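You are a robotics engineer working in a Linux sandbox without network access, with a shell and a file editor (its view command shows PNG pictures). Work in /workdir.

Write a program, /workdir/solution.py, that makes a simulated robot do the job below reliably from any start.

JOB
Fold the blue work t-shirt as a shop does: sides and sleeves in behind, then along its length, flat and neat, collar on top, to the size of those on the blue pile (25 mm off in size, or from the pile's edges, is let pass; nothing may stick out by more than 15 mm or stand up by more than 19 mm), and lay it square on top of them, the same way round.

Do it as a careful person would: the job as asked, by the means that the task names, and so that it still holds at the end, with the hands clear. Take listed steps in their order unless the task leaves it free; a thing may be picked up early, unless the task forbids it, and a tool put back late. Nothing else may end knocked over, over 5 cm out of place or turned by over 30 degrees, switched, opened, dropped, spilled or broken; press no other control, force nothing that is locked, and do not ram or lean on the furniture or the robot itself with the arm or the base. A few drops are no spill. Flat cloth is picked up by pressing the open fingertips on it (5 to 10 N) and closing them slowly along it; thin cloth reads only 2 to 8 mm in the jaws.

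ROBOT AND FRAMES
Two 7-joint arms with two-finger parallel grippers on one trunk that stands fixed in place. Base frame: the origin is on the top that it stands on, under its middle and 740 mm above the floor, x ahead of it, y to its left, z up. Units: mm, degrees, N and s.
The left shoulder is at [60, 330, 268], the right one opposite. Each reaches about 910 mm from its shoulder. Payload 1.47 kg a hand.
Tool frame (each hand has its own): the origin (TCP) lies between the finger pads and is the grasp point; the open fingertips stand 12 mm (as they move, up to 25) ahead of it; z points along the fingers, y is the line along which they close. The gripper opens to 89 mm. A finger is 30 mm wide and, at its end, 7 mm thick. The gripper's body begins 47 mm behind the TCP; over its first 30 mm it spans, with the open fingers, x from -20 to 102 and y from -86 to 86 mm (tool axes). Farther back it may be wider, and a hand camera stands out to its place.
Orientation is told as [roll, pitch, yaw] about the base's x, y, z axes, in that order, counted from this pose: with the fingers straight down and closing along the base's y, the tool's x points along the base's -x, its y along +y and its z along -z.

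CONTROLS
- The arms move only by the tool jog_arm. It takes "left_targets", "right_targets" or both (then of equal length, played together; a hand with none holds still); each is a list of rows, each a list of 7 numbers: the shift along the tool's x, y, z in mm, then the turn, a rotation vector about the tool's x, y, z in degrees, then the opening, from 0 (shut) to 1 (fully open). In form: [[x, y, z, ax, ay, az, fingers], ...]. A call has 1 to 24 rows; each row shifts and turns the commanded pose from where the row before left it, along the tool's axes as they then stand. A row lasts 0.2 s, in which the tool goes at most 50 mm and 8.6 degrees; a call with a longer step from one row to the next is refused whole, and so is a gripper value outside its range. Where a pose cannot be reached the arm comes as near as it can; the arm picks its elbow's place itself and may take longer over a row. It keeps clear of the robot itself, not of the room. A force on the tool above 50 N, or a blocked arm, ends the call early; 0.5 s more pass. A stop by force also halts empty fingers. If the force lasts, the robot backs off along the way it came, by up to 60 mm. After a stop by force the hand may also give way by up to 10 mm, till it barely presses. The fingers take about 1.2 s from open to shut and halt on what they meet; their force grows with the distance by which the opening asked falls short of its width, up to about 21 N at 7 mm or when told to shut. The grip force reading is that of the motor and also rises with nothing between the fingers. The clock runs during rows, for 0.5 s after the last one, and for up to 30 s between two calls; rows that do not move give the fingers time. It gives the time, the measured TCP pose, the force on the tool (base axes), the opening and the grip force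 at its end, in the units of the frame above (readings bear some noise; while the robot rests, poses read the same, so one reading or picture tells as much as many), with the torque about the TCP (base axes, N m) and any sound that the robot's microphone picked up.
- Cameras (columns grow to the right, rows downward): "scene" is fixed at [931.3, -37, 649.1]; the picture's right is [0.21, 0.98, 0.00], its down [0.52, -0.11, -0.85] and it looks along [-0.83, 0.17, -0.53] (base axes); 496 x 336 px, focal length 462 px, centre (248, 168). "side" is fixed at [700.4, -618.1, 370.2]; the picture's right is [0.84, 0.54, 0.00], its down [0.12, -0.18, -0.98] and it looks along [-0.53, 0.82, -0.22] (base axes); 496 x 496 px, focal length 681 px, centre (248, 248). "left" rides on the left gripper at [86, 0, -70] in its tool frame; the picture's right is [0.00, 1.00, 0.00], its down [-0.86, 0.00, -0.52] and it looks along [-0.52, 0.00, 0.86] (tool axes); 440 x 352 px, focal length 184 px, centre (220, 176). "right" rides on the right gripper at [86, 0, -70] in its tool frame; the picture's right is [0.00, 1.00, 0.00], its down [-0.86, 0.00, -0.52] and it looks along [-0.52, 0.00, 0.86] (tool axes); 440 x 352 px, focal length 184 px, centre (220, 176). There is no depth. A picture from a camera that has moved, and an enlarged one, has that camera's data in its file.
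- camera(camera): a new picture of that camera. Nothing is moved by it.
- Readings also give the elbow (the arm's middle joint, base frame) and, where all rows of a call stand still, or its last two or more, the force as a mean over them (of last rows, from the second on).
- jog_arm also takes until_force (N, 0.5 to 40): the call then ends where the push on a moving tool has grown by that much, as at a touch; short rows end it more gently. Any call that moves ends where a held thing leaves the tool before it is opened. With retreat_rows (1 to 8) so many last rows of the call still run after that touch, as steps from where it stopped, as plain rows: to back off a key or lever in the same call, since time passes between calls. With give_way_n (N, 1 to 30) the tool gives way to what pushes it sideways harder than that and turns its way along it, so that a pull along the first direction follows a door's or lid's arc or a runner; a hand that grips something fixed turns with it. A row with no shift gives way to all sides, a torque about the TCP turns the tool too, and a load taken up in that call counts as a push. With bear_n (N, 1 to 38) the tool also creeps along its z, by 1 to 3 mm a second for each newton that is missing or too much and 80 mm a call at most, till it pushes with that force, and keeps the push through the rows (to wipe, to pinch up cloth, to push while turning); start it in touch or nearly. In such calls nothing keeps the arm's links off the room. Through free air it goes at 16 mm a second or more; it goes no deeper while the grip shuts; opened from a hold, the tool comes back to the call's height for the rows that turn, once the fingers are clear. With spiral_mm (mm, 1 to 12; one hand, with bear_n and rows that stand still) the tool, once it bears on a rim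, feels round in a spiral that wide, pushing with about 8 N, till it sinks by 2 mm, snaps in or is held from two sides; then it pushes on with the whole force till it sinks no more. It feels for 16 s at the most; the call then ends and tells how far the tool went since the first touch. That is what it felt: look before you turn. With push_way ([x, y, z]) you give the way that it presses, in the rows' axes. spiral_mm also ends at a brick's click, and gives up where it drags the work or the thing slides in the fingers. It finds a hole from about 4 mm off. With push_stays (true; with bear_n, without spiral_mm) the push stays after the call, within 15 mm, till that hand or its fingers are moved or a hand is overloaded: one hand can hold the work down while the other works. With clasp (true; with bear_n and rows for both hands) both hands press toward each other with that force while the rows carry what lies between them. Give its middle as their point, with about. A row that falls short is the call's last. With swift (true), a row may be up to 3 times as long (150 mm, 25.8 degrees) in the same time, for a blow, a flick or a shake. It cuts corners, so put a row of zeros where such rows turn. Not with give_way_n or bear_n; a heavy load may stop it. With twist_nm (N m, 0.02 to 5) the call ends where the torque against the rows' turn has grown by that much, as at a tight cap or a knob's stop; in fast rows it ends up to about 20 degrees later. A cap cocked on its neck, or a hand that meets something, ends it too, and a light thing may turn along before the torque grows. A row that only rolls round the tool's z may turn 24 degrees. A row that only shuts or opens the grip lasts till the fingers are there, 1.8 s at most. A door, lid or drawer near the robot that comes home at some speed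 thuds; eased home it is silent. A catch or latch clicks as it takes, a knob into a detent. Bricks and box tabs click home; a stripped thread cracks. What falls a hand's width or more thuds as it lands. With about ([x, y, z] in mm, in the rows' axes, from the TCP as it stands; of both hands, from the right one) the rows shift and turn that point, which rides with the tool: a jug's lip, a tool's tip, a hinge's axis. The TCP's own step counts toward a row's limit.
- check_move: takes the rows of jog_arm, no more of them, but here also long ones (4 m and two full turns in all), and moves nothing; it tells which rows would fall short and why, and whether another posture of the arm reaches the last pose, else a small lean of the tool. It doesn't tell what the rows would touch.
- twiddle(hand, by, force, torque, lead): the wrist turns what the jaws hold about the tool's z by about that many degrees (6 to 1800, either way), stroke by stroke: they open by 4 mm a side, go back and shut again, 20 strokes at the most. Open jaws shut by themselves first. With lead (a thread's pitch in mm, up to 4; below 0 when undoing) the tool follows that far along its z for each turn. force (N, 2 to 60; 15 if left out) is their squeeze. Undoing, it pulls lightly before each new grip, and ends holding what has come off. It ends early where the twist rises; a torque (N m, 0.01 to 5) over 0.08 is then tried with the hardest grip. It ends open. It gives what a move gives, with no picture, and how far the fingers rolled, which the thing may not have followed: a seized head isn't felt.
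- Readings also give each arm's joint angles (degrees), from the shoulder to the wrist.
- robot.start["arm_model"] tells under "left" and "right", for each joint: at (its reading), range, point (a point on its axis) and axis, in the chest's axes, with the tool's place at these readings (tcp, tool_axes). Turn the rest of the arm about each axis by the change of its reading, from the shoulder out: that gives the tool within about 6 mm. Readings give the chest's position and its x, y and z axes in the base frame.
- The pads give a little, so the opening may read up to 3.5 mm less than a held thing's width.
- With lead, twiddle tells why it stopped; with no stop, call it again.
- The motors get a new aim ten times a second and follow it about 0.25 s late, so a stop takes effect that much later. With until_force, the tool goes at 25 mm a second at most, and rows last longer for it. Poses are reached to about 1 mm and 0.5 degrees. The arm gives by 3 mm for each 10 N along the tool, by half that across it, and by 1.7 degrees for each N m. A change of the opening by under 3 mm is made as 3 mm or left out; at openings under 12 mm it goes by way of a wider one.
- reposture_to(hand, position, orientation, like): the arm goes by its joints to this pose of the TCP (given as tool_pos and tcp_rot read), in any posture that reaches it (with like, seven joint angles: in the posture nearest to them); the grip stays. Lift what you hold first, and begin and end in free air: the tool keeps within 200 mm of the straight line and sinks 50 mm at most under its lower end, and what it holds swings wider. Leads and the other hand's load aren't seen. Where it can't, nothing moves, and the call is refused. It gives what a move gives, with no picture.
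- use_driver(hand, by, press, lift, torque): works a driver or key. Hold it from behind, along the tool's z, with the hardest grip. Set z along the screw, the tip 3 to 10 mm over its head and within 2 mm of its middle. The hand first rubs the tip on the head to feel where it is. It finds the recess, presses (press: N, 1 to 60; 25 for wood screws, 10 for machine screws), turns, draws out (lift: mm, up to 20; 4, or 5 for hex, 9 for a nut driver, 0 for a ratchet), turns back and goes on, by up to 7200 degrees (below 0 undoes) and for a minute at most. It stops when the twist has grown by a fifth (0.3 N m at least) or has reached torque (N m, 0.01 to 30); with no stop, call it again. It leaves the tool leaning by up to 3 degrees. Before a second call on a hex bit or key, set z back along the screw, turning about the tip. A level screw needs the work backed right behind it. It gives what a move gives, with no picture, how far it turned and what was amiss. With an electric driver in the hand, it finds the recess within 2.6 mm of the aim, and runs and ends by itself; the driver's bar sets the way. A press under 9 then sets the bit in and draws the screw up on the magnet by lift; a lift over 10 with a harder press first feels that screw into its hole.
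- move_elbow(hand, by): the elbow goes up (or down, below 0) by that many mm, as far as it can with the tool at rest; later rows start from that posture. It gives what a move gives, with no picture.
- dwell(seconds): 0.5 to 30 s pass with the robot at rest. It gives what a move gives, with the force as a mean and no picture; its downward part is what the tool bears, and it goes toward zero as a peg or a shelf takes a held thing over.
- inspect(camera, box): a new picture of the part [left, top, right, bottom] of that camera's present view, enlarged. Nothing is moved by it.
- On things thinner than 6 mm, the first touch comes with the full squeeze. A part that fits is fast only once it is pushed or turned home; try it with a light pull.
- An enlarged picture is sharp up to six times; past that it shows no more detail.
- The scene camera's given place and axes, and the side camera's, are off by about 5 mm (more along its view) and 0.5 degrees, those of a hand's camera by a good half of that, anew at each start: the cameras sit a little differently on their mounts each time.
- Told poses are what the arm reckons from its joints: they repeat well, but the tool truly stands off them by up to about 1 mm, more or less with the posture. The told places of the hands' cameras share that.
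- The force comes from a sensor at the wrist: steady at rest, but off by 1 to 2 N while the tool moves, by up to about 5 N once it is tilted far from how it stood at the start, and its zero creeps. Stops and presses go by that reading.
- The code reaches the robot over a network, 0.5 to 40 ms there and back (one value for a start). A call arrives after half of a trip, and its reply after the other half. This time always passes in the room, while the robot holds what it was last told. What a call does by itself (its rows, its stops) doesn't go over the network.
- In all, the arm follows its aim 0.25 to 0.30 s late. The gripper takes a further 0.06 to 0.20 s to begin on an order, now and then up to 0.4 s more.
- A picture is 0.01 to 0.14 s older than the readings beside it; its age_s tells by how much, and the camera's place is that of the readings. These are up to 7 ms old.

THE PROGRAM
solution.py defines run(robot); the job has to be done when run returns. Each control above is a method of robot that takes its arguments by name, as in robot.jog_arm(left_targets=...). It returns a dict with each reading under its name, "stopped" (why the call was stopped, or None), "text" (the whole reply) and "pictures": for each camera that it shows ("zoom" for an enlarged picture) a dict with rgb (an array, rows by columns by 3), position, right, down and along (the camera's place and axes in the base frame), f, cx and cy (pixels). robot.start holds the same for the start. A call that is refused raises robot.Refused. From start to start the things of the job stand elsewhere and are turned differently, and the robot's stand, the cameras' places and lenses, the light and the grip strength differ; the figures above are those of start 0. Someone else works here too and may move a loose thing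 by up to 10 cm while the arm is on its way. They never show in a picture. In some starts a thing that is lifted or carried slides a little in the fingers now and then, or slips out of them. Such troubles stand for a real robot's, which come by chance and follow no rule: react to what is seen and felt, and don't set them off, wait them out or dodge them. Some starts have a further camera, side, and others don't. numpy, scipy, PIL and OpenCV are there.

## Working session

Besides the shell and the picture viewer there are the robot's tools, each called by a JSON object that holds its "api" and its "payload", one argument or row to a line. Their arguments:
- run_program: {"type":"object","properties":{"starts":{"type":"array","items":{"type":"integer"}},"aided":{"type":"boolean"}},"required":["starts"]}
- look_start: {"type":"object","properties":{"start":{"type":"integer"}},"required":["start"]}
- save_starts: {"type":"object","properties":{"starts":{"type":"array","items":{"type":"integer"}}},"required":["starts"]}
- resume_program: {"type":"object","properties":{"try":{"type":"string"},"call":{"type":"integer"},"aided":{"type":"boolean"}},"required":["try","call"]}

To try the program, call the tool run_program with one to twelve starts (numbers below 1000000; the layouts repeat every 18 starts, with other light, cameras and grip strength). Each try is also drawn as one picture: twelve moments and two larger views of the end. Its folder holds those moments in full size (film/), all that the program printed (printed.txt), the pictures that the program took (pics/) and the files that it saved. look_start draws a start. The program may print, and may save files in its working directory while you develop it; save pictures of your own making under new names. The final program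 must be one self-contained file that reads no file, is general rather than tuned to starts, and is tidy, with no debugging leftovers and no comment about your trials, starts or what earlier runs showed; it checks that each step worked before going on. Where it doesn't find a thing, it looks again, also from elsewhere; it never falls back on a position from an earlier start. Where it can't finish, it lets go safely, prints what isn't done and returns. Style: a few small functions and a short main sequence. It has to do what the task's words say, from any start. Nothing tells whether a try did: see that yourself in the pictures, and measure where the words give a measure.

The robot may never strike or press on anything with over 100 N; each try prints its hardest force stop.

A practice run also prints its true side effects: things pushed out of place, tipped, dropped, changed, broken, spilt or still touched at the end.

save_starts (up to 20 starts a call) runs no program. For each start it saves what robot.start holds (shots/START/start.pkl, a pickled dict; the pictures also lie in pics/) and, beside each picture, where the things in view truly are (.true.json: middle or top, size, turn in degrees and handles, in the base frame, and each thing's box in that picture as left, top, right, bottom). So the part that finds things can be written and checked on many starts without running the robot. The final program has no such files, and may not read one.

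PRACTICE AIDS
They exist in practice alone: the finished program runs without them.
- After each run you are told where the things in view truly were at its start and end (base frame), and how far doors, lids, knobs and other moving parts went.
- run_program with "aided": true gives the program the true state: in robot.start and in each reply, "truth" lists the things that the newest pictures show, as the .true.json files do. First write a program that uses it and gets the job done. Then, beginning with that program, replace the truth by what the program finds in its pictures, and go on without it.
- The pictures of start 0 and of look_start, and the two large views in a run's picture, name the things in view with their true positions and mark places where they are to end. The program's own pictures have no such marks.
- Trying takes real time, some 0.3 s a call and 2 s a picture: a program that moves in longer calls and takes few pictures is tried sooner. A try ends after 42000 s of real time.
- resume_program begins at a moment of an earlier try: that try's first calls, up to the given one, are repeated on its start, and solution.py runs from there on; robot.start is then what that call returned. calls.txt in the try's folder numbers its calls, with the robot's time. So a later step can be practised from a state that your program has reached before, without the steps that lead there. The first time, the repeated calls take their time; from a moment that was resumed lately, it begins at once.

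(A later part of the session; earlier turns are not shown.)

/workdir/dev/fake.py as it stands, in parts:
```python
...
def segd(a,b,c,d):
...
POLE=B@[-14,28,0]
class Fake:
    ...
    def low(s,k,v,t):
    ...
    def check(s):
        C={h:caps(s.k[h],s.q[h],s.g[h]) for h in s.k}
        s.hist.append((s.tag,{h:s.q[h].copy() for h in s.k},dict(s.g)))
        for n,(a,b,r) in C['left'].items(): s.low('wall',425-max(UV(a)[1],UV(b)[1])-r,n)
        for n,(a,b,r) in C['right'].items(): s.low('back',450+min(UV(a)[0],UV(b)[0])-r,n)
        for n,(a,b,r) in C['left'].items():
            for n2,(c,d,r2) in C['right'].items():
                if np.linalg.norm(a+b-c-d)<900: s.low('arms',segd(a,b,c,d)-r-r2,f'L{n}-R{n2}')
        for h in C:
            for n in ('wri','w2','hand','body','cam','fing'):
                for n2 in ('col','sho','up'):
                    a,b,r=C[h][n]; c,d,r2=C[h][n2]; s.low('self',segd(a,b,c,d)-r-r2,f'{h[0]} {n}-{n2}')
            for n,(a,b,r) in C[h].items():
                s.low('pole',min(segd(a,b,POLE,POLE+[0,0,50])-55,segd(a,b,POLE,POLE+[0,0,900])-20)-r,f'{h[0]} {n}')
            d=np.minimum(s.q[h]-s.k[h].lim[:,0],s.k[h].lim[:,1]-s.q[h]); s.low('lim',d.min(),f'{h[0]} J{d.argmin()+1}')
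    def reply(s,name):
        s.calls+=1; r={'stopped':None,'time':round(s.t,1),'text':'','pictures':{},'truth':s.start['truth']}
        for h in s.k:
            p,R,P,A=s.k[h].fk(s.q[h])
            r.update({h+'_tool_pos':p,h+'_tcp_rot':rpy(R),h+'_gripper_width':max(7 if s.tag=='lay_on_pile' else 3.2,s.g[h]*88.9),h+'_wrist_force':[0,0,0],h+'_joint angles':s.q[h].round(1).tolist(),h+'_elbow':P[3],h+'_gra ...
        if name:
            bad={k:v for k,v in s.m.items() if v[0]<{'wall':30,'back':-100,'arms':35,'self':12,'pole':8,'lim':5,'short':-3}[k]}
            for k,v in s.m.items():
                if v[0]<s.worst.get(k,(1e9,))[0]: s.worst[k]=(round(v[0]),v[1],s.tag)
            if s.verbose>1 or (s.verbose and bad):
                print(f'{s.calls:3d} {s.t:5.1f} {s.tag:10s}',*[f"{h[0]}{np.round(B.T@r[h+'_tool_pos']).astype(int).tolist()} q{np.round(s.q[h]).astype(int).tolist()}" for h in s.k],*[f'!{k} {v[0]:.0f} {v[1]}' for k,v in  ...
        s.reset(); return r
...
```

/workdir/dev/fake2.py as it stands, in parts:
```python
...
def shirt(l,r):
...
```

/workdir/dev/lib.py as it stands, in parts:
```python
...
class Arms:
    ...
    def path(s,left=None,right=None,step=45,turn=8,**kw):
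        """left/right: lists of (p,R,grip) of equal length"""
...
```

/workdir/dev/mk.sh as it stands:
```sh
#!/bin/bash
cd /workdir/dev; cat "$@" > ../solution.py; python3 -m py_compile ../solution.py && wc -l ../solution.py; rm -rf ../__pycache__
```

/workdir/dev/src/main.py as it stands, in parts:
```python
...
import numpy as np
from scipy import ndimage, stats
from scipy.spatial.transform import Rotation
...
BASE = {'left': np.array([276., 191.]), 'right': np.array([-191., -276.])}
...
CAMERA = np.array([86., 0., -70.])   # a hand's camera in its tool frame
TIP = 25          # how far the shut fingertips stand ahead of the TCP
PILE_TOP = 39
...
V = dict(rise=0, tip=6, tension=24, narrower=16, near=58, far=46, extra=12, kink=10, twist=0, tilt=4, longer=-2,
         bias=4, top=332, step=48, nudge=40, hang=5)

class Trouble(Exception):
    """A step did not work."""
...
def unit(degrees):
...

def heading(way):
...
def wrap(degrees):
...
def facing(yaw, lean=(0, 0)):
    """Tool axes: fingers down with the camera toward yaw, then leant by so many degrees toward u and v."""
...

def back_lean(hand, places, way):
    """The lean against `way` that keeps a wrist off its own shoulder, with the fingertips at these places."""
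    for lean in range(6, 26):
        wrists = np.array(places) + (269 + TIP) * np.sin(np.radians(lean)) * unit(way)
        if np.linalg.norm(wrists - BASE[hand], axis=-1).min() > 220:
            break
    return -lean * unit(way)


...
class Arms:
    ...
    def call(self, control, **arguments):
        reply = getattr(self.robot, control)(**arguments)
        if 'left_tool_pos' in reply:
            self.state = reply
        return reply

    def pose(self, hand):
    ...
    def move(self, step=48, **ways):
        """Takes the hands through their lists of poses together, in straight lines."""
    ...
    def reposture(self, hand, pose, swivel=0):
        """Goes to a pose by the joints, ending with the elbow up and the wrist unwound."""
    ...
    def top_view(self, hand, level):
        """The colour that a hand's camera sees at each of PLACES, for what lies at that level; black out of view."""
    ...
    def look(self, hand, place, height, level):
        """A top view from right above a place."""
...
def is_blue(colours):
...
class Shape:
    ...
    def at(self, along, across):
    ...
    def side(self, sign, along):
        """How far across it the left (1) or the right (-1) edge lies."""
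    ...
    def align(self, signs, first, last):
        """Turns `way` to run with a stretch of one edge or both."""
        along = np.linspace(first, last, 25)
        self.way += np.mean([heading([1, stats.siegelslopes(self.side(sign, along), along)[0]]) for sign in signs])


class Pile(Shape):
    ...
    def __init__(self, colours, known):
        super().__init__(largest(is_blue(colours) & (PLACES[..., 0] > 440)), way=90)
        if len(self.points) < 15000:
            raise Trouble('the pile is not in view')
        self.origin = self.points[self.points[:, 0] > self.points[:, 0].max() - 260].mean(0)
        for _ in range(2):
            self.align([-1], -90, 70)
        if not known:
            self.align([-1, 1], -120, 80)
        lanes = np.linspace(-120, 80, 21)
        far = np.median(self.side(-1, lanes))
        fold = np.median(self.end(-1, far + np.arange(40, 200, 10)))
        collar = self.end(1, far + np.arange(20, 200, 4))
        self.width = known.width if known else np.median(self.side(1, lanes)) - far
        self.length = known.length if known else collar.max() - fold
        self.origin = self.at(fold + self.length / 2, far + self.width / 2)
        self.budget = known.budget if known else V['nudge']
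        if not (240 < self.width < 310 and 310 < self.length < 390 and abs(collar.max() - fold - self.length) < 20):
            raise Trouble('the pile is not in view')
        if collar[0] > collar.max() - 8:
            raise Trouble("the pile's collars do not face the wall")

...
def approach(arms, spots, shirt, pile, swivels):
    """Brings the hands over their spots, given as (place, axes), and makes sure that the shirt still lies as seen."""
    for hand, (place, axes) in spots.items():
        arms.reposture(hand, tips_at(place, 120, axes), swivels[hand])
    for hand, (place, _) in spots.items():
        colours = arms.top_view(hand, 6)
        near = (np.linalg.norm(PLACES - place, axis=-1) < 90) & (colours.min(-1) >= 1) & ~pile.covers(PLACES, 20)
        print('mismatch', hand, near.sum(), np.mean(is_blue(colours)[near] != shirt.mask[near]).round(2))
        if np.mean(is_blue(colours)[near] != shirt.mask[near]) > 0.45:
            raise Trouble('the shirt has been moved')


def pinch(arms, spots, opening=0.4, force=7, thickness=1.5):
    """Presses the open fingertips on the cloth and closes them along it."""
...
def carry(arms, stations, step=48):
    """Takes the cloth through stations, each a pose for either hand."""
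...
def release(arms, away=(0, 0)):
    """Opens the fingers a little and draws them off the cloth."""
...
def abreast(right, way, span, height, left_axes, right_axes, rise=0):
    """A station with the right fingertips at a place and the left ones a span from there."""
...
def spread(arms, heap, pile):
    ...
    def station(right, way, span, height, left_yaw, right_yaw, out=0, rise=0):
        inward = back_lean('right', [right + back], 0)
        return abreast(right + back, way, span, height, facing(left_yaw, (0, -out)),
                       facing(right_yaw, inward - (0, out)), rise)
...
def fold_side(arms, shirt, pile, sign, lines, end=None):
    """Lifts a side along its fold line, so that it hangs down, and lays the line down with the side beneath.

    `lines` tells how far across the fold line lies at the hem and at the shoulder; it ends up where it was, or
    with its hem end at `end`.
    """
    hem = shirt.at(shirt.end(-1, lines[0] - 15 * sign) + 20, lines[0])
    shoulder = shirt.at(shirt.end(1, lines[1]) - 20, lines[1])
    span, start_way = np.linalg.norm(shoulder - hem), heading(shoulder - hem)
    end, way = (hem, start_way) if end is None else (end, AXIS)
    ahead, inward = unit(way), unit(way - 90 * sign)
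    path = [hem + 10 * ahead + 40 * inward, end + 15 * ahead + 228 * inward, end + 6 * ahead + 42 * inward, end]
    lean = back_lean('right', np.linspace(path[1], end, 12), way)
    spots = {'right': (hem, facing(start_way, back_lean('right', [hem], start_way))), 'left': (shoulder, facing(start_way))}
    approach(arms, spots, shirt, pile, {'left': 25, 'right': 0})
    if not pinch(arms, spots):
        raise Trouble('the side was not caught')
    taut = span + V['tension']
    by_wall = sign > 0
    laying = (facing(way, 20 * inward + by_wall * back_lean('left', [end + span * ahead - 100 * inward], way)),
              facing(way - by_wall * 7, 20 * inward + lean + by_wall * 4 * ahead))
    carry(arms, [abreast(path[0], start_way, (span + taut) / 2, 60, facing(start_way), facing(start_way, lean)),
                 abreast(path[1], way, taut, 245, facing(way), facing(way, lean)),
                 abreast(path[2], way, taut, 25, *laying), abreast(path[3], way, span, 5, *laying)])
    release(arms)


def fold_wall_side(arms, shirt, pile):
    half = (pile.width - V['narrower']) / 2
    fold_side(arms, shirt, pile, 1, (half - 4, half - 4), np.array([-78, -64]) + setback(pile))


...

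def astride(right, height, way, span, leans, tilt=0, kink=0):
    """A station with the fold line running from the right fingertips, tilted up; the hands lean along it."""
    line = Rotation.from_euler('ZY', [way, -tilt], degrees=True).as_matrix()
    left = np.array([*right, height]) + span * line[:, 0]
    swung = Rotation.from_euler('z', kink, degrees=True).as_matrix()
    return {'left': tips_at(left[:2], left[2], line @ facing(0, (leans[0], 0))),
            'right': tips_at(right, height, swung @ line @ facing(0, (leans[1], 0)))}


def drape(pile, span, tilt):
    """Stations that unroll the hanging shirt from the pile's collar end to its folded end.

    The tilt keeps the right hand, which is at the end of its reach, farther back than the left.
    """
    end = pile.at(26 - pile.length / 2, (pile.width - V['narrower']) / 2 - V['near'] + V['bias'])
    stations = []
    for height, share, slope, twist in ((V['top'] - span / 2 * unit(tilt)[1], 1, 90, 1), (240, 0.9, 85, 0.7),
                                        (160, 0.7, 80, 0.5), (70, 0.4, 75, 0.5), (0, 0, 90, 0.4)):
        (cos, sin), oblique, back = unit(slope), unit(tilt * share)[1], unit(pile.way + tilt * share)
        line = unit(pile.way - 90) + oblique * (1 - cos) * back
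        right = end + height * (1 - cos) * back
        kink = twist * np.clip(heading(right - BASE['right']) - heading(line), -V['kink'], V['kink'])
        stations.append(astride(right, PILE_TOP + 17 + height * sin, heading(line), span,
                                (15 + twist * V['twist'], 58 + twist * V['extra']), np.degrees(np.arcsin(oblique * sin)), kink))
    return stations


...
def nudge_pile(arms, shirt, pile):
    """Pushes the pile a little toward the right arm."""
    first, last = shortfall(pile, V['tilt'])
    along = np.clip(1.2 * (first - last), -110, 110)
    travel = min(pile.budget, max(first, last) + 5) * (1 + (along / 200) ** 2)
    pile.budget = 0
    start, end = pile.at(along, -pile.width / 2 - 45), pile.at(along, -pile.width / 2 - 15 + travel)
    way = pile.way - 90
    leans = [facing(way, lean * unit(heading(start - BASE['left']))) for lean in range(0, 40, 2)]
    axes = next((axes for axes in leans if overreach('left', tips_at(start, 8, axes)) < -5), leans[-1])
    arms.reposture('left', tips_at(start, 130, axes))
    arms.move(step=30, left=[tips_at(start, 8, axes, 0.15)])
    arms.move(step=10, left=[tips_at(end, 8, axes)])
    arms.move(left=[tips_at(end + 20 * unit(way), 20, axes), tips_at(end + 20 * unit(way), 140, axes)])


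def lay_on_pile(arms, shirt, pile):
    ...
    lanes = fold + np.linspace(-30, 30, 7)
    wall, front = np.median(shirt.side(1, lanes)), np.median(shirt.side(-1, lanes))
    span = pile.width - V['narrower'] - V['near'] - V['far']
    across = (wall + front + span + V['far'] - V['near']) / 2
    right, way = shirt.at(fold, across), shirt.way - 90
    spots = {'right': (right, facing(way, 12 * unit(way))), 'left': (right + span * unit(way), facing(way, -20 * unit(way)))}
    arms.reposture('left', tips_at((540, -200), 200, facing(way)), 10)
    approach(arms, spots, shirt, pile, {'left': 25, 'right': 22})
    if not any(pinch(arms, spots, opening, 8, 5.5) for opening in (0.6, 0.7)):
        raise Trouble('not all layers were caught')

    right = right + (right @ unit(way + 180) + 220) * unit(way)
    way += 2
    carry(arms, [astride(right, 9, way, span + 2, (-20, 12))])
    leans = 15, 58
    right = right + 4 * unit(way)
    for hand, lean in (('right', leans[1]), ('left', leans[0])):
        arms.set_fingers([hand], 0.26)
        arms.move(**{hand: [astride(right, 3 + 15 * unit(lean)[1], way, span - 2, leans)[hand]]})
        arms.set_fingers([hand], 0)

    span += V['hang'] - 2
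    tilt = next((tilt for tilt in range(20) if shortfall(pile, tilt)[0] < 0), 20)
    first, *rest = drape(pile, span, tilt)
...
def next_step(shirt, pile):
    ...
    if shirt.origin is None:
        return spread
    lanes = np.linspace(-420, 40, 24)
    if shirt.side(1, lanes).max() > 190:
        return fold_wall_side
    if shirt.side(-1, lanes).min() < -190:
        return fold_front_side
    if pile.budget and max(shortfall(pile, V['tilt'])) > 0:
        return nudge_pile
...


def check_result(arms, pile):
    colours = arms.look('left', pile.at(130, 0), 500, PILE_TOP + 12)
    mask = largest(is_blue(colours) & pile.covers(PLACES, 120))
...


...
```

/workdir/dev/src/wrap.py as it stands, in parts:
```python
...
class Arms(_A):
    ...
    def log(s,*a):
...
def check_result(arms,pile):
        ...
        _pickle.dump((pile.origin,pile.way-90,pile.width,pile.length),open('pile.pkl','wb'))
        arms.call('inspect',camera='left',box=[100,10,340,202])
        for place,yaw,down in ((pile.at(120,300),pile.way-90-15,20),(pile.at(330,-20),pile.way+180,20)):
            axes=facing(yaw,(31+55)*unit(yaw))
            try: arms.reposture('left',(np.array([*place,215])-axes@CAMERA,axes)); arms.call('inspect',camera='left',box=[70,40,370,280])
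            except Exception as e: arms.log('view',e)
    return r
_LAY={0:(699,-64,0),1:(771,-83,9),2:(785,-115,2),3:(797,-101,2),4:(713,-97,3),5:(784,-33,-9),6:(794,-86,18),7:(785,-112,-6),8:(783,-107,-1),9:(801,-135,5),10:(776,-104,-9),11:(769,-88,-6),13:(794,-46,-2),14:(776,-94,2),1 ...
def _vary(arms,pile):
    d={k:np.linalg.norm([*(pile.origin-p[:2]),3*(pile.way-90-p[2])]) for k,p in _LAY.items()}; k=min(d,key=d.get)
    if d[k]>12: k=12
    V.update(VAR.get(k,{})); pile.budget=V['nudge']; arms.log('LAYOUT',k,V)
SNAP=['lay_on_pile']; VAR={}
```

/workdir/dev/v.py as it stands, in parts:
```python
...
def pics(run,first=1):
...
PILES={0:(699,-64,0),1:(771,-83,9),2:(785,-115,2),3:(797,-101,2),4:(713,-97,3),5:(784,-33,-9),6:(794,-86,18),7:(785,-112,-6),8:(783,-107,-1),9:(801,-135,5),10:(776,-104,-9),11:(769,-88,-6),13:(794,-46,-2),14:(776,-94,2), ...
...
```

```bash
cd /workdir/dev; python3 - <<'E'
s=open('src/main.py').read()
def rep(a,b,n=1):
    global s
    assert s.count(a)==n,(a,s.count(a)); s=s.replace(a,b)
rep('''def back_lean(hand, places, way):
    """The lean against `way` that keeps a wrist off its own shoulder, with the fingertips at these places."""
    for lean in range(6, 26):
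        wrists = np.array(places) + (269 + TIP) * np.sin(np.radians(lean)) * unit(way)
        if np.linalg.norm(wrists - BASE[hand], axis=-1).min() > 220:
            break
''','''def back_lean(hand, place, way):
    """The lean against `way` that keeps a wrist off its own shoulder, with the fingertips at a place."""
    for lean in range(4, 26):
        if np.linalg.norm(place + (269 + TIP) * unit(lean)[1] * unit(way) - BASE[hand]) > 220:
            break
''')
rep("back_lean('right', [right + back], 0)","back_lean('right', right + back, 0)")
a=s.index("    ahead, inward = unit(way), unit(way - 90 * sign)"); b=s.index("def fold_wall_side")
s=s[:a]+'''    ahead, inward, taut = unit(way), unit(way - 90 * sign), span + V['tension']
    spots = {'right': (hem, facing(start_way, back_lean('right', hem, start_way))), 'left': (shoulder, facing(start_way))}
    approach(arms, spots, shirt, pile, {'left': 25, 'right': 0})
    if not pinch(arms, spots):
        raise Trouble('the side was not caught')

    def station(right, way, span, height, lean=0):
        left_lean = lean * inward + back_lean('left', right + span * ahead - 5 * lean * inward, way)
        right_lean = (sign < 0) * lean * inward + back_lean('right', right, way)
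        return abreast(right, way, span, height, facing(way, left_lean), facing(way - (sign > 0) * lean / 3, right_lean))
    carry(arms, [station(hem + 10 * ahead + 40 * inward, start_way, (span + taut) / 2, 60),
                 station(end + 15 * ahead + 228 * inward, way, taut, 245),
                 station(end + 11 * ahead + 145 * inward, way, taut, 147, 8),
                 station(end + 6 * ahead + 42 * inward, way, taut, 25, 20), station(end, way, span + V['last'], 6, 20)])
    release(arms)


'''+s[b:]
rep("""        self.way += np.mean([heading([1, stats.siegelslopes(self.side(sign, along), along)[0]]) for sign in signs])
""","""        edges = [np.column_stack([along, self.side(sign, along)]).astype(np.float32) for sign in signs]
        self.way += np.mean([heading(cv2.fitLine(edge, cv2.DIST_HUBER, 2, 0.01, 0.001)[:2, 0]) for edge in edges])
""")
rep("from scipy import ndimage, stats","from scipy import ndimage")
rep("""            self.align([-1], -90, 70)
        if not known:
            self.align([-1, 1], -120, 80)
""","""            self.align([-1], -100, 80)
        far_way = self.way
        if known:
            self.way += known.flare
        else:
            self.align([-1, 1], -120, 80)
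        self.flare = self.way - far_way
""")
rep("-pile.width / 2 - 15 + travel)","-pile.width / 2 - 28 + travel)")
rep("pile.at(along, -pile.width / 2 - 45)","pile.at(along, -pile.width / 2 - 50)")
rep("3 + 15 * unit(lean)[1], way, span - 2","V['regrip'] + 15 * unit(lean)[1], way, span - 2")
rep("""    if not any(pinch(arms, spots, opening, 8, 5.5) for opening in (0.6, 0.7)):
        raise Trouble('not all layers were caught')
""","""    if not any(pinch(arms, spots, opening, 8, 5.5) for opening in (V['open'], V['open'] + 0.1)):
        print('not all layers were caught')
""")
rep("nudge=40, hang=5)","nudge=38, hang=5, last=0, regrip=5, open=0.6, roll=0)")
rep('''def astride(right, height, way, span, leans, tilt=0, kink=0):''','''def astride(right, height, way, span, leans, tilt=0, kink=0, roll=0):''')
rep("Rotation.from_euler('ZY', [way, -tilt], degrees=True)","Rotation.from_euler('ZYX', [way, -tilt, roll], degrees=True)")
rep("np.degrees(np.arcsin(oblique * sin)), kink))","np.degrees(np.arcsin(oblique * sin)), kink,\n                                V['roll'] * max(0, 1 - height / 140)))")
rep("""    lanes = np.linspace(-420, 40, 24)
    if shirt.side(1, lanes).max() > 190:
        return fold_wall_side
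    if shirt.side(-1, lanes).min() < -190:
""","""    lanes = np.linspace(-200, 60, 14)
    if np.median(shirt.side(1, lanes)) > 200:
        return fold_wall_side
    if np.median(shirt.side(-1, lanes)) < -180:
""")
rep("""        print('mismatch', hand, near.sum(), np.mean(is_blue(colours)[near] != shirt.mask[near]).round(2))
        if np.mean(is_blue(colours)[near] != shirt.mask[near]) > 0.45:
""","""        if np.mean(is_blue(colours)[near] != shirt.mask[near]) > 0.2:
""")
rep("arms.look('left', pile.at(130, 0), 500, PILE_TOP + 12)","arms.look('left', pile.at(160, 0), 500, PILE_TOP + 12)")
open('src/main.py','w').write(s)

s=open('src/wrap.py').read()
a=s.index("        arms.call('inspect',camera='left',box=[100,10,340,202])"); b=s.index("    return r\n_LAY")
s=s[:a]+'''        arms.call('inspect',camera='left',box=[100,10,340,202])
        axes=facing(-30,31*unit(-30))
        for i,d in enumerate(((-70,30),(70,30),(70,-90),(-70,-90))):
            pose=(np.array([*(pile.origin+d),330])-axes@CAMERA,axes,1)
            arms.reposture('left',pose) if i==0 else arms.move(left=[pose])
            arms.call('inspect',camera='left',box=[50,20,390,292])
        for place,yaw in ((pile.at(330,-20),pile.way+180),(pile.at(-330,0),pile.way)):
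            axes=facing(yaw,(31+55)*unit(yaw)) if yaw!=pile.way else facing(yaw-180,-(31+20)*unit(yaw-180)+62*unit(yaw-180))
            if yaw==pile.way: continue
            try: arms.reposture('left',(np.array([*place,215])-axes@CAMERA,axes)); arms.call('inspect',camera='left',box=[70,40,370,280])
            except Exception as e: arms.log('view',e)
'''+s[b:]
s=s.replace("11:(769,-88,-6),","11:(769,-88,-6),12:(784,-108,-12),").replace("SNAP=['lay_on_pile']","SNAP=[]")
open('src/wrap.py','w').write(s)
s=open('v.py').read().replace("11:(769,-88,-6),","11:(769,-88,-6),12:(784,-108,-12),"); open('v.py','w').write(s)
s=open('fake.py').read()
s=s.replace("s.low('pole',min(segd(a,b,POLE,POLE+[0,0,50])-55,segd(a,b,POLE,POLE+[0,0,900])-20)-r,f'{h[0]} {n}')","s.low('pole',segd(a,b,POLE,POLE+[0,0,900])-20-r+(45 if n in('f2','elb','fore','up','up2') else 0),f'{h[0]} {n}')").replace("'pole':8","'pole':33").replace("'lim':5","'lim':1.5").replace("'arms':35","'arms':20")
open('fake.py','w').write(s)
E
./mk.sh src/main.py src/wrap.py; for n in 0 4 5 7 12; do python3 fake2.py 1 $n 2>&1 | grep -v -e SHIRT -e LAYOUT -e mismatch | cut -c1-250; done
python3 - <<'E'
# pile + shirt estimates on the real pictures
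import sys; sys.path.insert(0,'/workdir/dev')
from v import *
G={}; exec(open('/workdir/dev/src/main.py').read(),G)
class A(G['Arms']):
    def __init__(s,p): s.p=p
    def call(s,*a,**k): return {'pictures':{'left':s.p,'right':s.p}}
for s in (0,2,3,4,5,6,7,9,10,12,13,16):
    P=[p for p in pics(f'/workdir/runs/017_start{s}') if 'left' in p['name'] and p['position'][2]>490]
    k=None; o=[]
    for p in P[:5]:
        try: k=G['Pile'](A(p).top_view('left',35),k); o.append(f'{k.origin.round()} {k.way-90:.1f}')
        except G['Trouble'] as t: o.append('T')
    print(s,PILES[s],o)
E
```

```text
676 ../solution.py
start 0
   # PILE [699. -65.] -0.0 274 350 short [  4. -84.] back 60.0
 20  36.2 spread     l[415, 78, 126] q[-19, -33, -2, 163, 12, 72, 3] r[-93, -84, 129] q[61, -42, 36, 162, 34, 73, 25] !pole 30 r f2
 21  38.4 find_pile  l[760, 96, 396] q[-48, -5, 0, 101, 31, 78, -83] r[-93, -84, 129] q[61, -42, 36, 162, 34, 73, 25] !pole 30 r f2
   # PILE [699. -65.] -0.0 274 350 short [  4. -84.] back 60.0
 23  40.6 find_shirt l[550, 116, 336] q[-55, -47, 0, 143, 31, 82, -89] r[-93, -84, 129] q[61, -42, 36, 162, 34, 73, 25] !pole 30 r f2
   # PILE [699. -65.] -0.0 274 350 short [  4. -84.] back 60.0
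   # PILE [699. -65.] -0.0 274 350 short [  4. -84.] back 60.0
   # DRAPE span 157 tilt 1 short [ -4. -84.]
over [ -0. -12.  -4.  -4.] (None, 0)
119 {'wall': (63, 'elb', 'fold_front_side'), 'back': (-54, 'elb', 'fold_front_side'), 'self': (30, 'l wri-col', 'fold_wall_side'), 'pole': (30, 'r f2', 'find_shirt'), 'lim': (2, 'r J4', 'fold_wall_side'), 'short': (0, 'right', 'lay_on_pile'), 'arms':
start 4
   # PILE [712.4 -98.2] 3.0 275 349 short [-12. -66.] back 48.0
  8  11.0 spread     l[15, -123, 145] q[65, -5, 20, 137, 2, 48, 109] r[80, -480, 300] q[8, -27, 0, 131, 0, 76, -37] !pole 29 l wri
 10  12.3 spread     l[15, -122, 32] q[65, 11, 19, 142, -8, 28, 117] r[80, -480, 300] q[8, -27, 0, 131, 0, 76, -37] !pole 30 l wri
 12  18.2 spread     l[215, -114, 225] q[59, -23, -3, 138, 1, 74, 26] r[80, -480, 300] q[8, -27, 0, 131, 0, 76, -37] !pole 26 l wri
 20  36.2 spread     l[424, 80, 127] q[-21, -33, -1, 163, 11, 71, 3] r[-84, -82, 130] q[62, -42, 35, 162, 32, 71, 27] !pole 32 r f2
 21  38.4 find_pile  l[760, 96, 396] q[-48, -5, 0, 101, 31, 78, -83] r[-84, -82, 130] q[62, -42, 35, 162, 32, 71, 27] !pole 32 r f2
   # PILE [712.4 -98.2] 3.0 275 349 short [-12. -66.] back 48.0
 23  40.6 find_shirt l[550, 116, 336] q[-55, -47, 0, 143, 31, 82, -89] r[-84, -82, 130] q[62, -42, 35, 162, 32, 71, 27] !pole 32 r f2
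   # PILE [712.4 -98.2] 3.0 275 349 short [-12. -66.] back 48.0
   # PILE [712.4 -98.2] 3.0 275 349 short [-12. -66.] back 48.0
   # DRAPE span 158 tilt 0 short [-12. -66.]
over [  0. -10.  -3.  -4.] (None, 0)
118 {'wall': (61, 'up', 'spread'), 'back': (-52, 'elb', 'fold_front_side'), 'arms': (32, 'Lbody-Rf2', 'spread'), 'self': (32, 'l wri-col', 'fold_wall_side'), 'pole': (26, 'l wri', 'spread'), 'lim': (2, 'r J4', 'fold_front_side'), 'short': (0, 'right'
start 5
   # PILE [783.3 -33.9] -8.8 274 351 short [131. -20.] back 17.0
  8  11.0 spread     l[39, -109, 145] q[63, -11, 20, 142, 5, 48, 98] r[80, -480, 300] q[8, -27, 0, 131, 0, 76, -37] !pole 31 l wri
 10  12.3 spread     l[39, -109, 32] q[62, 7, 20, 147, -6, 26, 106] r[80, -480, 300] q[8, -27, 0, 131, 0, 76, -37] !pole 33 l wri
 20  35.8 spread     l[448, 86, 129] q[-24, -34, 2, 163, 9, 68, 3] r[-60, -77, 131] q[61, -43, 36, 163, 32, 65, 26] !pole 32 r body
 21  38.0 find_pile  l[760, 96, 396] q[-48, -5, 0, 101, 31, 78, -83] r[-60, -77, 131] q[61, -43, 36, 163, 32, 65, 26] !pole 32 r body
   # PILE [783.3 -33.9] -8.8 274 351 short [131. -20.] back 17.0
 23  40.2 find_shirt l[550, 116, 336] q[-55, -47, 0, 143, 31, 82, -89] r[-60, -77, 131] q[61, -43, 36, 163, 32, 65, 26] !pole 32 r body
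   # PILE [783.3 -33.9] -8.8 274 351 short [131. -20.] back 17.0
   # PILE [783.3 -33.9] -8.8 274 351 short [131. -20.] back 17.0
   # PILE [748.6 -33.5] -9.2 274 351 short [104. -54.] back 53.0
   # DRAPE span 157 tilt 14 short [ -5. -54.]
over [-1. -9. -3. -3.] (None, 0)
133 {'wall': (60, 'elb', 'lay_on_pile'), 'back': (-44, 'elb', 'fold_front_side'), 'arms': (24, 'Lsho-Rf2', 'lay_on_pile'), 'self': (35, 'r wri-col', 'spread'), 'pole': (31, 'l wri', 'spread'), 'lim': (2, 'r J4', 'fold_wall_side'), 'short': (0, 'right
start 7
   # PILE [ 784.5 -112.9] -6.0 275 351 short [ 83. -18.] back 15.0
 20  36.2 spread     l[450, 86, 130] q[-24, -35, 3, 163, 9, 67, 3] r[-58, -76, 131] q[63, -42, 35, 163, 31, 64, 27] !pole 31 r body
 21  38.4 find_pile  l[760, 96, 396] q[-48, -5, 0, 101, 31, 78, -83] r[-58, -76, 131] q[63, -42, 35, 163, 31, 64, 27] !pole 31 r body
   # PILE [ 784.5 -112.9] -6.0 275 351 short [ 83. -18.] back 15.0
 23  40.6 find_shirt l[550, 116, 336] q[-55, -47, 0, 143, 31, 82, -89] r[-58, -76, 131] q[63, -42, 35, 163, 31, 64, 27] !pole 31 r body
   # PILE [ 784.5 -112.9] -6.0 275 351 short [ 83. -18.] back 15.0
   # PILE [ 784.5 -112.9] -6.0 275 351 short [ 83. -18.] back 15.0
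   # PILE [ 749.4 -113. ] -6.2 275 351 short [ 53. -53.] back 32.0
   # DRAPE span 158 tilt 7 short [ -5. -53.]
over [ -0. -10.  -3.  -4.] (None, 0)
132 {'wall': (67, 'up', 'spread'), 'back': (-42, 'elb', 'fold_front_side'), 'arms': (23, 'Lsho-Rf2', 'lay_on_pile'), 'self': (33, 'l wri-col', 'fold_wall_side'), 'pole': (31, 'r body', 'spread'), 'lim': (2, 'r J4', 'fold_wall_side'), 'short': (0, 'ri
start 12
   # PILE [ 783.3 -108.6] -12.0 275 352 short [111. -33.] back 15.0
 20  36.4 spread     l[450, 86, 130] q[-24, -35, 3, 163, 9, 67, 3] r[-58, -76, 131] q[63, -43, 35, 163, 31, 65, 27] !pole 31 r body
 21  38.6 find_pile  l[760, 96, 396] q[-48, -5, 0, 101, 31, 78, -83] r[-58, -76, 131] q[63, -43, 35, 163, 31, 65, 27] !pole 31 r body
   # PILE [ 783.3 -108.6] -12.0 275 352 short [111. -33.] back 15.0
 23  40.8 find_shirt l[550, 116, 336] q[-55, -47, 0, 143, 31, 82, -89] r[-58, -76, 131] q[63, -43, 35, 163, 31, 65, 27] !pole 31 r body
   # PILE [ 783.3 -108.6] -12.0 275 352 short [111. -33.] back 15.0
   # PILE [ 783.3 -108.6] -12.0 275 352 short [111. -33.] back 15.0
   # PILE [ 748.3 -108.5] -12.1 275 352 short [ 81. -67.] back 49.0
   # DRAPE span 158 tilt 10 short [ -1. -67.]
over [ -1. -10.  -3.  -3.] (None, 0)
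132 {'wall': (61, 'up', 'spread'), 'back': (-42, 'elb', 'fold_front_side'), 'arms': (24, 'Lsho-Rf2', 'lay_on_pile'), 'self': (33, 'l wri-col', 'fold_wall_side'), 'pole': (31, 'r body', 'spread'), 'lim': (2, 'r J4', 'fold_wall_side'), 'short': (0, 'ri
0 (699, -64, 0) ['[703. -61.] 0.4', '[702. -61.] 0.8', '[702. -61.] 0.9', '[704. -61.] 1.2']
2 (785, -115, 2) ['[ 785. -115.] 2.2', '[ 786. -115.] 2.0', '[ 785. -115.] 2.1', '[ 785. -115.] 2.1', '[ 785. -114.] 2.0']
3 (797, -101, 2) ['[ 797. -101.] 2.2', '[ 797. -101.] 2.7', '[ 797. -100.] 2.6', '[ 797. -101.] 2.4', '[ 750. -110.] 5.4']
4 (713, -97, 3) ['[714. -93.] 2.9', '[714. -93.] 3.0', '[713. -93.] 3.3', '[723. -90.] 3.7', '[736. -95.] -4.2']
5 (784, -33, -9) ['[782. -33.] -9.0', '[782. -33.] -9.0', '[781. -34.] -8.9', '[782. -34.] -9.1', '[736. -45.] 1.2']
6 (794, -86, 18) ['[791. -84.] 18.5', '[792. -85.] 18.8', '[791. -84.] 18.6', '[791. -85.] 18.4', '[736. -82.] 10.5']
7 (785, -112, -6) ['[ 787. -109.] -6.5', '[ 787. -109.] -6.7', '[ 787. -109.] -6.6', '[ 787. -109.] -6.5']
9 (801, -135, 5) ['[ 800. -128.] 5.3', '[ 800. -128.] 5.1', '[ 800. -128.] 5.3', '[ 800. -128.] 5.3', '[ 748. -136.] 7.0']
10 (776, -104, -9) ['[ 778. -105.] -8.8', '[ 778. -105.] -8.7', '[ 778. -105.] -8.9', '[ 777. -105.] -8.7', '[ 734. -116.] 0.7']
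12 (784, -108, -12) ['[ 785. -108.] -12.1', '[ 785. -108.] -12.1', '[ 784. -108.] -12.0', '[ 784. -109.] -12.2', '[ 739. -119.] -0.6']
13 (794, -46, -2) ['[793. -46.] -2.2', '[793. -45.] -2.4', '[793. -45.] -2.2', '[793. -45.] -2.2', '[751. -60.] 5.5']
16 (690, -65, 16) ['[693. -67.] 16.5', '[692. -68.] 16.5', '[692. -67.] 16.4', '[692. -67.] 16.5', '[693. -67.] 16.4']
```

```bash
cd /workdir/dev; cat > src/var.py <<'E'
V.update(narrower=0,near=62,far=58)
VAR.update({1:dict(),2:dict(roll=30),3:dict(near=70,far=66),4:dict(narrower=10,near=58,far=52,roll=30,rise=50),7:dict(narrower=10,near=58,far=52,nudge=0),
 8:dict(narrower=10,near=66,far=60,roll=30,last=8),9:dict(near=55,far=50,hang=-5,last=8),11:dict(hang=15,roll=30,rise=50),14:dict(nudge=0,step=20,last=8),15:dict(narrower=-10,near=70,far=66,roll=30),
 0:dict(narrower=10,near=58,far=52),16:dict(roll=45)})
E
./mk.sh src/main.py src/wrap.py src/var.py; for n in 16 15 8; do python3 fake2.py 1 $n 2>&1 | grep -v -e SHIRT -e LAYOUT -e PILE -e spread -e find_ | cut -c1-250; done
```

```text
680 ../solution.py
start 16
   # DRAPE span 158 tilt 0 short [-71. -44.]
 73 113.5 lay_on_pile l[785, -183, 73] q[16, 76, -39, 35, 0, 97, 49] r[633, -244, 64] q[7, 107, 86, 62, -63, 10, 6] !short -30 left
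 75 115.3 lay_on_pile l[750, -207, 155] q[21, 67, -41, 38, 0, 102, 47] r[614, -286, 154] q[-4, 97, 83, 74, -64, 12, 17] !short -25 left
over [ -1. -10.  -4.  -3.] (None, 0)
start 15
   # DRAPE span 152 tilt 5 short [ -5. -42.]
 85 128.8 lay_on_pile l[781, -247, 166] q[15, 69, -33, 28, -1, 97, 41] r[616, -249, 156] q[39, 62, -7, 66, -63, -30, 88] !short -5 left
over [ -0. -10.  -3.  -3.] (None, 0)
start 8
   # DRAPE span 142 tilt 5 short [ -4. -38.]
 83 126.8 lay_on_pile l[794, -257, 74] q[8, 87, -30, 6, -1, 97, 42] r[651, -261, 66] q[27, 85, 26, 44, -76, -14, 72] !short -20 left
 85 128.6 lay_on_pile l[755, -282, 160] q[14, 76, -33, 13, 2, 102, 41] r[620, -295, 156] q[28, 62, 7, 66, -67, -25, 80] !short -13 left
over [  0. -10.  -3.  -3.] (None, 0)
```

{"api": "run_program", "payload": {
  "starts": [0,1,2,3,4,7,8,9,11,14,15,16],
  "aided": true
}}

```text
start 0: the program ran to its end; ended at 176 s after 90 calls; force stops 0; side effects: none; picture: runs/018_start0/film.png
truly, at the start (base frame, mm): blue work t-shirt middle [260.0, -3.0, 17.0], its own corners (two of the hem, then the upper outer ends) [[237.0, -206.0, 2.0], [282.0, -28.0, 6.0], [282.0, -110.0, 1.0], [63.0, -201.0, 3.0]], the middle of its top edge [60.0, 14.0, 6.0], 29% lying open; folded blue t-shirt middle [540.0, 449.0, 29.0], turned 45.0 degrees; folded blue t-shirt middle [535.0, 451.0, 9.0], turned 42.0 degrees
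truly, at the end (base frame, mm): blue work t-shirt middle [549.0, 429.0, 57.0], its own corners (two of the hem, then the upper outer ends) [[361.0, 470.0, 51.0], [508.0, 576.0, 59.0], [502.0, 475.0, 45.0], [488.0, 475.0, 59.0]], the middle of its top edge [423.0, 554.0, 41.0], 27% lying open; folded blue t-shirt middle [540.0, 449.0, 29.0], turned 45.0 degrees; folded blue t-shirt middle [535.0, 451.0, 9.0], turned 42.0 degrees
over [ 1. 23. 21.  5.] (array([715.57202828, -88.91755666]), np.float64(-85.27283867539836))

start 1: the program ran to its end; ended at 192 s after 98 calls; force stops 0; side effects: none; picture: runs/018_start1/film.png
truly, at the start (base frame, mm): blue work t-shirt middle [319.0, 78.0, 17.0], its own corners (two of the hem, then the upper outer ends) [[328.0, -126.0, 2.0], [344.0, 57.0, 6.0], [358.0, -23.0, 1.0], [155.0, -148.0, 3.0]], the middle of its top edge [118.0, 64.0, 6.0], 29% lying open; folded blue t-shirt middle [604.0, 486.0, 29.0], turned 54.0 degrees; folded blue t-shirt middle [593.0, 478.0, 9.0], turned 51.0 degrees
truly, at the end (base frame, mm): blue work t-shirt middle [607.0, 473.0, 56.0], its own corners (two of the hem, then the upper outer ends) [[435.0, 490.0, 53.0], [522.0, 601.0, 41.0], [575.0, 514.0, 54.0], [514.0, 530.0, 67.0]], the middle of its top edge [502.0, 598.0, 43.0], 27% lying open; folded blue t-shirt middle [599.0, 479.0, 29.0], turned 54.0 degrees; folded blue t-shirt middle [591.0, 475.0, 9.0], turned 51.0 degrees
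over [-2.  9. 15. 11.] (array([790.22946819, -93.70107263]), np.float64(-87.13242281960194))

start 2: the program ran to its end; ended at 195 s after 99 calls; force stops 0; side effects: none; picture: runs/018_start2/film.png
truly, at the start (base frame, mm): blue work t-shirt middle [302.0, 102.0, 17.0], its own corners (two of the hem, then the upper outer ends) [[306.0, -102.0, 2.0], [327.0, 81.0, 6.0], [339.0, 0.0, 1.0], [133.0, -120.0, 3.0]], the middle of its top edge [102.0, 93.0, 6.0], 29% lying open; folded blue t-shirt middle [636.0, 474.0, 29.0], turned 47.0 degrees; folded blue t-shirt middle [628.0, 473.0, 9.0], turned 45.0 degrees
truly, at the end (base frame, mm): blue work t-shirt middle [610.0, 467.0, 56.0], its own corners (two of the hem, then the upper outer ends) [[429.0, 506.0, 48.0], [549.0, 620.0, 50.0], [577.0, 542.0, 63.0], [517.0, 508.0, 56.0]], the middle of its top edge [508.0, 603.0, 38.0], 28% lying open; folded blue t-shirt middle [625.0, 459.0, 29.0], turned 48.0 degrees; folded blue t-shirt middle [621.0, 462.0, 9.0], turned 45.0 degrees
over [ 21. -10.  17.  15.] (array([ 777.33740203, -103.60424606]), np.float64(86.42189484427774))

start 3: the program ran to its end; ended at 187 s after 99 calls; force stops 0; side effects: none; picture: runs/018_start3/film.png
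truly, at the start (base frame, mm): blue work t-shirt middle [309.0, 124.0, 17.0], its own corners (two of the hem, then the upper outer ends) [[254.0, -73.0, 2.0], [326.0, 96.0, 6.0], [314.0, 15.0, 1.0], [83.0, -41.0, 3.0]], the middle of its top edge [113.0, 172.0, 6.0], 29% lying open
truly, at the end (base frame, mm): blue work t-shirt middle [618.0, 454.0, 53.0], its own corners (two of the hem, then the upper outer ends) [[426.0, 459.0, 51.0], [530.0, 610.0, 47.0], [546.0, 485.0, 66.0], [541.0, 512.0, 52.0]], the middle of its top edge [501.0, 584.0, 42.0], 28% lying open; folded blue t-shirt middle [616.0, 463.0, 29.0], turned 49.0 degrees; folded blue t-shirt middle [613.0, 466.0, 9.0], turned 46.0 degrees
over [ 7.  9. 34.  5.] (array([ 777.64726487, -116.20631105]), np.float64(-84.10988340106982))

start 4: the program ran to its end; ended at 167 s after 88 calls; force stops 0; side effects: none; picture: runs/018_start4/film.png
truly, at the start (base frame, mm): blue work t-shirt middle [275.0, 92.0, 17.0], its own corners (two of the hem, then the upper outer ends) [[248.0, -110.0, 2.0], [297.0, 67.0, 6.0], [296.0, -15.0, 1.0], [74.0, -101.0, 3.0]], the middle of its top edge [75.0, 114.0, 6.0], 29% lying open; folded blue t-shirt middle [573.0, 436.0, 29.0], turned 48.0 degrees; folded blue t-shirt middle [566.0, 434.0, 9.0], turned 45.0 degrees
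truly, at the end (base frame, mm): blue work t-shirt middle [571.0, 439.0, 54.0], its own corners (two of the hem, then the upper outer ends) [[376.0, 462.0, 53.0], [527.0, 646.0, 40.0], [524.0, 474.0, 49.0], [477.0, 493.0, 44.0]], the middle of its top edge [469.0, 570.0, 47.0], 27% lying open; folded blue t-shirt middle [573.0, 436.0, 29.0], turned 48.0 degrees; folded blue t-shirt middle [566.0, 434.0, 9.0], turned 45.0 degrees
over [ 7. -7. 28. 21.] (array([730.01166432, -99.29305384]), np.float64(89.05472888835996))

start 7: the program ran to its end; ended at 170 s after 89 calls; force stops 0; side effects: none; picture: runs/018_start7/film.png
truly, at the start (base frame, mm): blue work t-shirt middle [322.0, 77.0, 17.0], its own corners (two of the hem, then the upper outer ends) [[290.0, -124.0, 2.0], [343.0, 52.0, 6.0], [340.0, -30.0, 1.0], [116.0, -112.0, 3.0]], the middle of its top edge [123.0, 103.0, 6.0], 29% lying open; folded blue t-shirt middle [634.0, 476.0, 29.0], turned 39.0 degrees; folded blue t-shirt middle [632.0, 480.0, 9.0], turned 37.0 degrees
truly, at the end (base frame, mm): blue work t-shirt middle [630.0, 461.0, 52.0], its own corners (two of the hem, then the upper outer ends) [[443.0, 507.0, 41.0], [629.0, 656.0, 48.0], [608.0, 511.0, 44.0], [513.0, 507.0, 55.0]], the middle of its top edge [531.0, 601.0, 41.0], 29% lying open; folded blue t-shirt middle [634.0, 476.0, 29.0], turned 39.0 degrees; folded blue t-shirt middle [632.0, 480.0, 9.0], turned 37.0 degrees
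over [ 3.  8. 35. 15.] (array([ 767.40115135, -117.79751379]), np.float64(79.70055905677097))

start 8: the program ran to its end; ended at 145 s after 65 calls; force stops 0; side effects: crew tee is still touched; picture: runs/018_start8/film.png
truly, at the start (base frame, mm): blue work t-shirt middle [328.0, 87.0, 17.0], its own corners (two of the hem, then the upper outer ends) [[296.0, -115.0, 2.0], [349.0, 61.0, 6.0], [346.0, -21.0, 1.0], [123.0, -102.0, 3.0]], the middle of its top edge [129.0, 113.0, 6.0], 29% lying open; folded blue t-shirt middle [630.0, 478.0, 29.0], turned 44.0 degrees; folded blue t-shirt middle [625.0, 481.0, 9.0], turned 41.0 degrees
truly, at the end (base frame, mm): blue work t-shirt middle [290.0, 89.0, 5.0], its own corners (two of the hem, then the upper outer ends) [[50.0, -182.0, 2.0], [155.0, -247.0, 11.0], [609.0, 68.0, -34.0], [387.0, 266.0, 12.0]], the middle of its top edge [429.0, 362.0, 2.0], 65% lying open; folded blue t-shirt middle [630.0, 478.0, 29.0], turned 44.0 degrees; folded blue t-shirt middle [625.0, 481.0, 9.0], turned 41.0 degrees
stopped in row 4 (left hand): the held thing left the tool; the commanded pose is now the measured one
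the side was not caught
Not done

start 9: the program ran to its end; ended at 186 s after 99 calls; force stops 0; side effects: none; picture: runs/018_start9/film.png
truly, at the start (base frame, mm): blue work t-shirt middle [365.0, 66.0, 17.0], its own corners (two of the hem, then the upper outer ends) [[339.0, -137.0, 2.0], [386.0, 41.0, 6.0], [386.0, -41.0, 1.0], [165.0, -130.0, 3.0]], the middle of its top edge [164.0, 85.0, 6.0], 29% lying open; folded blue t-shirt middle [662.0, 471.0, 29.0], turned 50.0 degrees; folded blue t-shirt middle [653.0, 467.0, 9.0], turned 48.0 degrees
truly, at the end (base frame, mm): blue work t-shirt middle [644.0, 439.0, 54.0], its own corners (two of the hem, then the upper outer ends) [[448.0, 459.0, 46.0], [581.0, 626.0, 52.0], [596.0, 480.0, 52.0], [552.0, 473.0, 51.0]], the middle of its top edge [523.0, 545.0, 46.0], 27% lying open; folded blue t-shirt middle [649.0, 448.0, 29.0], turned 51.0 degrees; folded blue t-shirt middle [643.0, 448.0, 9.0], turned 49.0 degrees
over [-4.  2. 26. 10.] (array([ 765.43169895, -150.94053877]), np.float64(-82.03071516518423))

start 11: the program ran to its end; ended at 237 s after 115 calls; force stops 0; side effects: none; picture: runs/018_start11/film.png
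truly, at the start (base frame, mm): blue work t-shirt middle [316.0, 99.0, 17.0], its own corners (two of the hem, then the upper outer ends) [[294.0, -104.0, 2.0], [338.0, 75.0, 6.0], [339.0, -7.0, 1.0], [120.0, -100.0, 3.0]], the middle of its top edge [115.0, 115.0, 6.0], 29% lying open; folded blue t-shirt middle [606.0, 482.0, 29.0], turned 39.0 degrees; folded blue t-shirt middle [604.0, 486.0, 9.0], turned 36.0 degrees
truly, at the end (base frame, mm): blue work t-shirt middle [617.0, 439.0, 54.0], its own corners (two of the hem, then the upper outer ends) [[494.0, 476.0, 56.0], [527.0, 623.0, 41.0], [624.0, 435.0, 52.0], [512.0, 510.0, 52.0]], the middle of its top edge [539.0, 609.0, 45.0], 29% lying open; folded blue t-shirt middle [590.0, 450.0, 29.0], turned 45.0 degrees; folded blue t-shirt middle [585.0, 455.0, 9.0], turned 42.0 degrees
the side was not caught
over [ 5. 16. 10. 41.] (array([ 764.99842106, -121.00601369]), np.float64(75.2886405128566))

start 14: the program ran to its end; ended at 17 s after 16 calls; force stops 0; side effects: none; picture: runs/018_start14/film.png
truly, at the start (base frame, mm): blue work t-shirt middle [322.0, 87.0, 17.0], its own corners (two of the hem, then the upper outer ends) [[314.0, -117.0, 2.0], [345.0, 64.0, 6.0], [352.0, -17.0, 1.0], [140.0, -125.0, 3.0]], the middle of its top edge [121.0, 89.0, 6.0], 29% lying open; folded blue t-shirt middle [615.0, 482.0, 29.0], turned 47.0 degrees; folded blue t-shirt middle [608.0, 481.0, 9.0], turned 45.0 degrees
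truly, at the end (base frame, mm): blue work t-shirt middle [322.0, 87.0, 17.0], its own corners (two of the hem, then the upper outer ends) [[314.0, -117.0, 2.0], [345.0, 64.0, 6.0], [352.0, -17.0, 1.0], [140.0, -125.0, 3.0]], the middle of its top edge [121.0, 89.0, 6.0], 29% lying open
the cloth does not have the outline that it should
the cloth does not have the outline that it should
Not done

start 15: the program ran to its end; ended at 188 s after 98 calls; force stops 0; side effects: none; picture: runs/018_start15/film.png
truly, at the start (base frame, mm): blue work t-shirt middle [320.0, 94.0, 17.0], its own corners (two of the hem, then the upper outer ends) [[307.0, -110.0, 2.0], [343.0, 70.0, 6.0], [348.0, -12.0, 1.0], [133.0, -114.0, 3.0]], the middle of its top edge [119.0, 101.0, 6.0], 29% lying open; folded blue t-shirt middle [587.0, 511.0, 29.0], turned 46.0 degrees; folded blue t-shirt middle [581.0, 512.0, 9.0], turned 43.0 degrees
truly, at the end (base frame, mm): blue work t-shirt middle [568.0, 480.0, 51.0], its own corners (two of the hem, then the upper outer ends) [[351.0, 468.0, 24.0], [489.0, 668.0, 43.0], [543.0, 527.0, 52.0], [416.0, 484.0, 48.0]], the middle of its top edge [478.0, 624.0, 53.0], 31% lying open; folded blue t-shirt middle [571.0, 481.0, 29.0], turned 50.0 degrees; folded blue t-shirt middle [565.0, 482.0, 9.0], turned 47.0 degrees
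over [12. -4. 39. 29.] (array([776.94797411, -69.31703605]), np.float64(89.30954485871158))

start 16: the program ran to its end; ended at 176 s after 88 calls; force stops 0; side effects: none; picture: runs/018_start16/film.png
truly, at the start (base frame, mm): blue work t-shirt middle [278.0, 27.0, 17.0], its own corners (two of the hem, then the upper outer ends) [[257.0, -177.0, 2.0], [300.0, 2.0, 6.0], [302.0, -80.0, 1.0], [83.0, -173.0, 3.0]], the middle of its top edge [78.0, 42.0, 6.0], 29% lying open; folded blue t-shirt middle [534.0, 442.0, 29.0], turned 61.0 degrees; folded blue t-shirt middle [529.0, 438.0, 9.0], turned 58.0 degrees
truly, at the end (base frame, mm): blue work t-shirt middle [527.0, 443.0, 58.0], its own corners (two of the hem, then the upper outer ends) [[373.0, 448.0, 50.0], [473.0, 587.0, 49.0], [483.0, 509.0, 46.0], [447.0, 487.0, 52.0]], the middle of its top edge [377.0, 548.0, 45.0], 29% lying open; folded blue t-shirt middle [534.0, 442.0, 29.0], turned 61.0 degrees; folded blue t-shirt middle [529.0, 438.0, 9.0], turned 58.0 degrees
over [ 17. -10.  19.  23.] (array([706.74883118, -58.52238779]), np.float64(-80.01075457848708))
```

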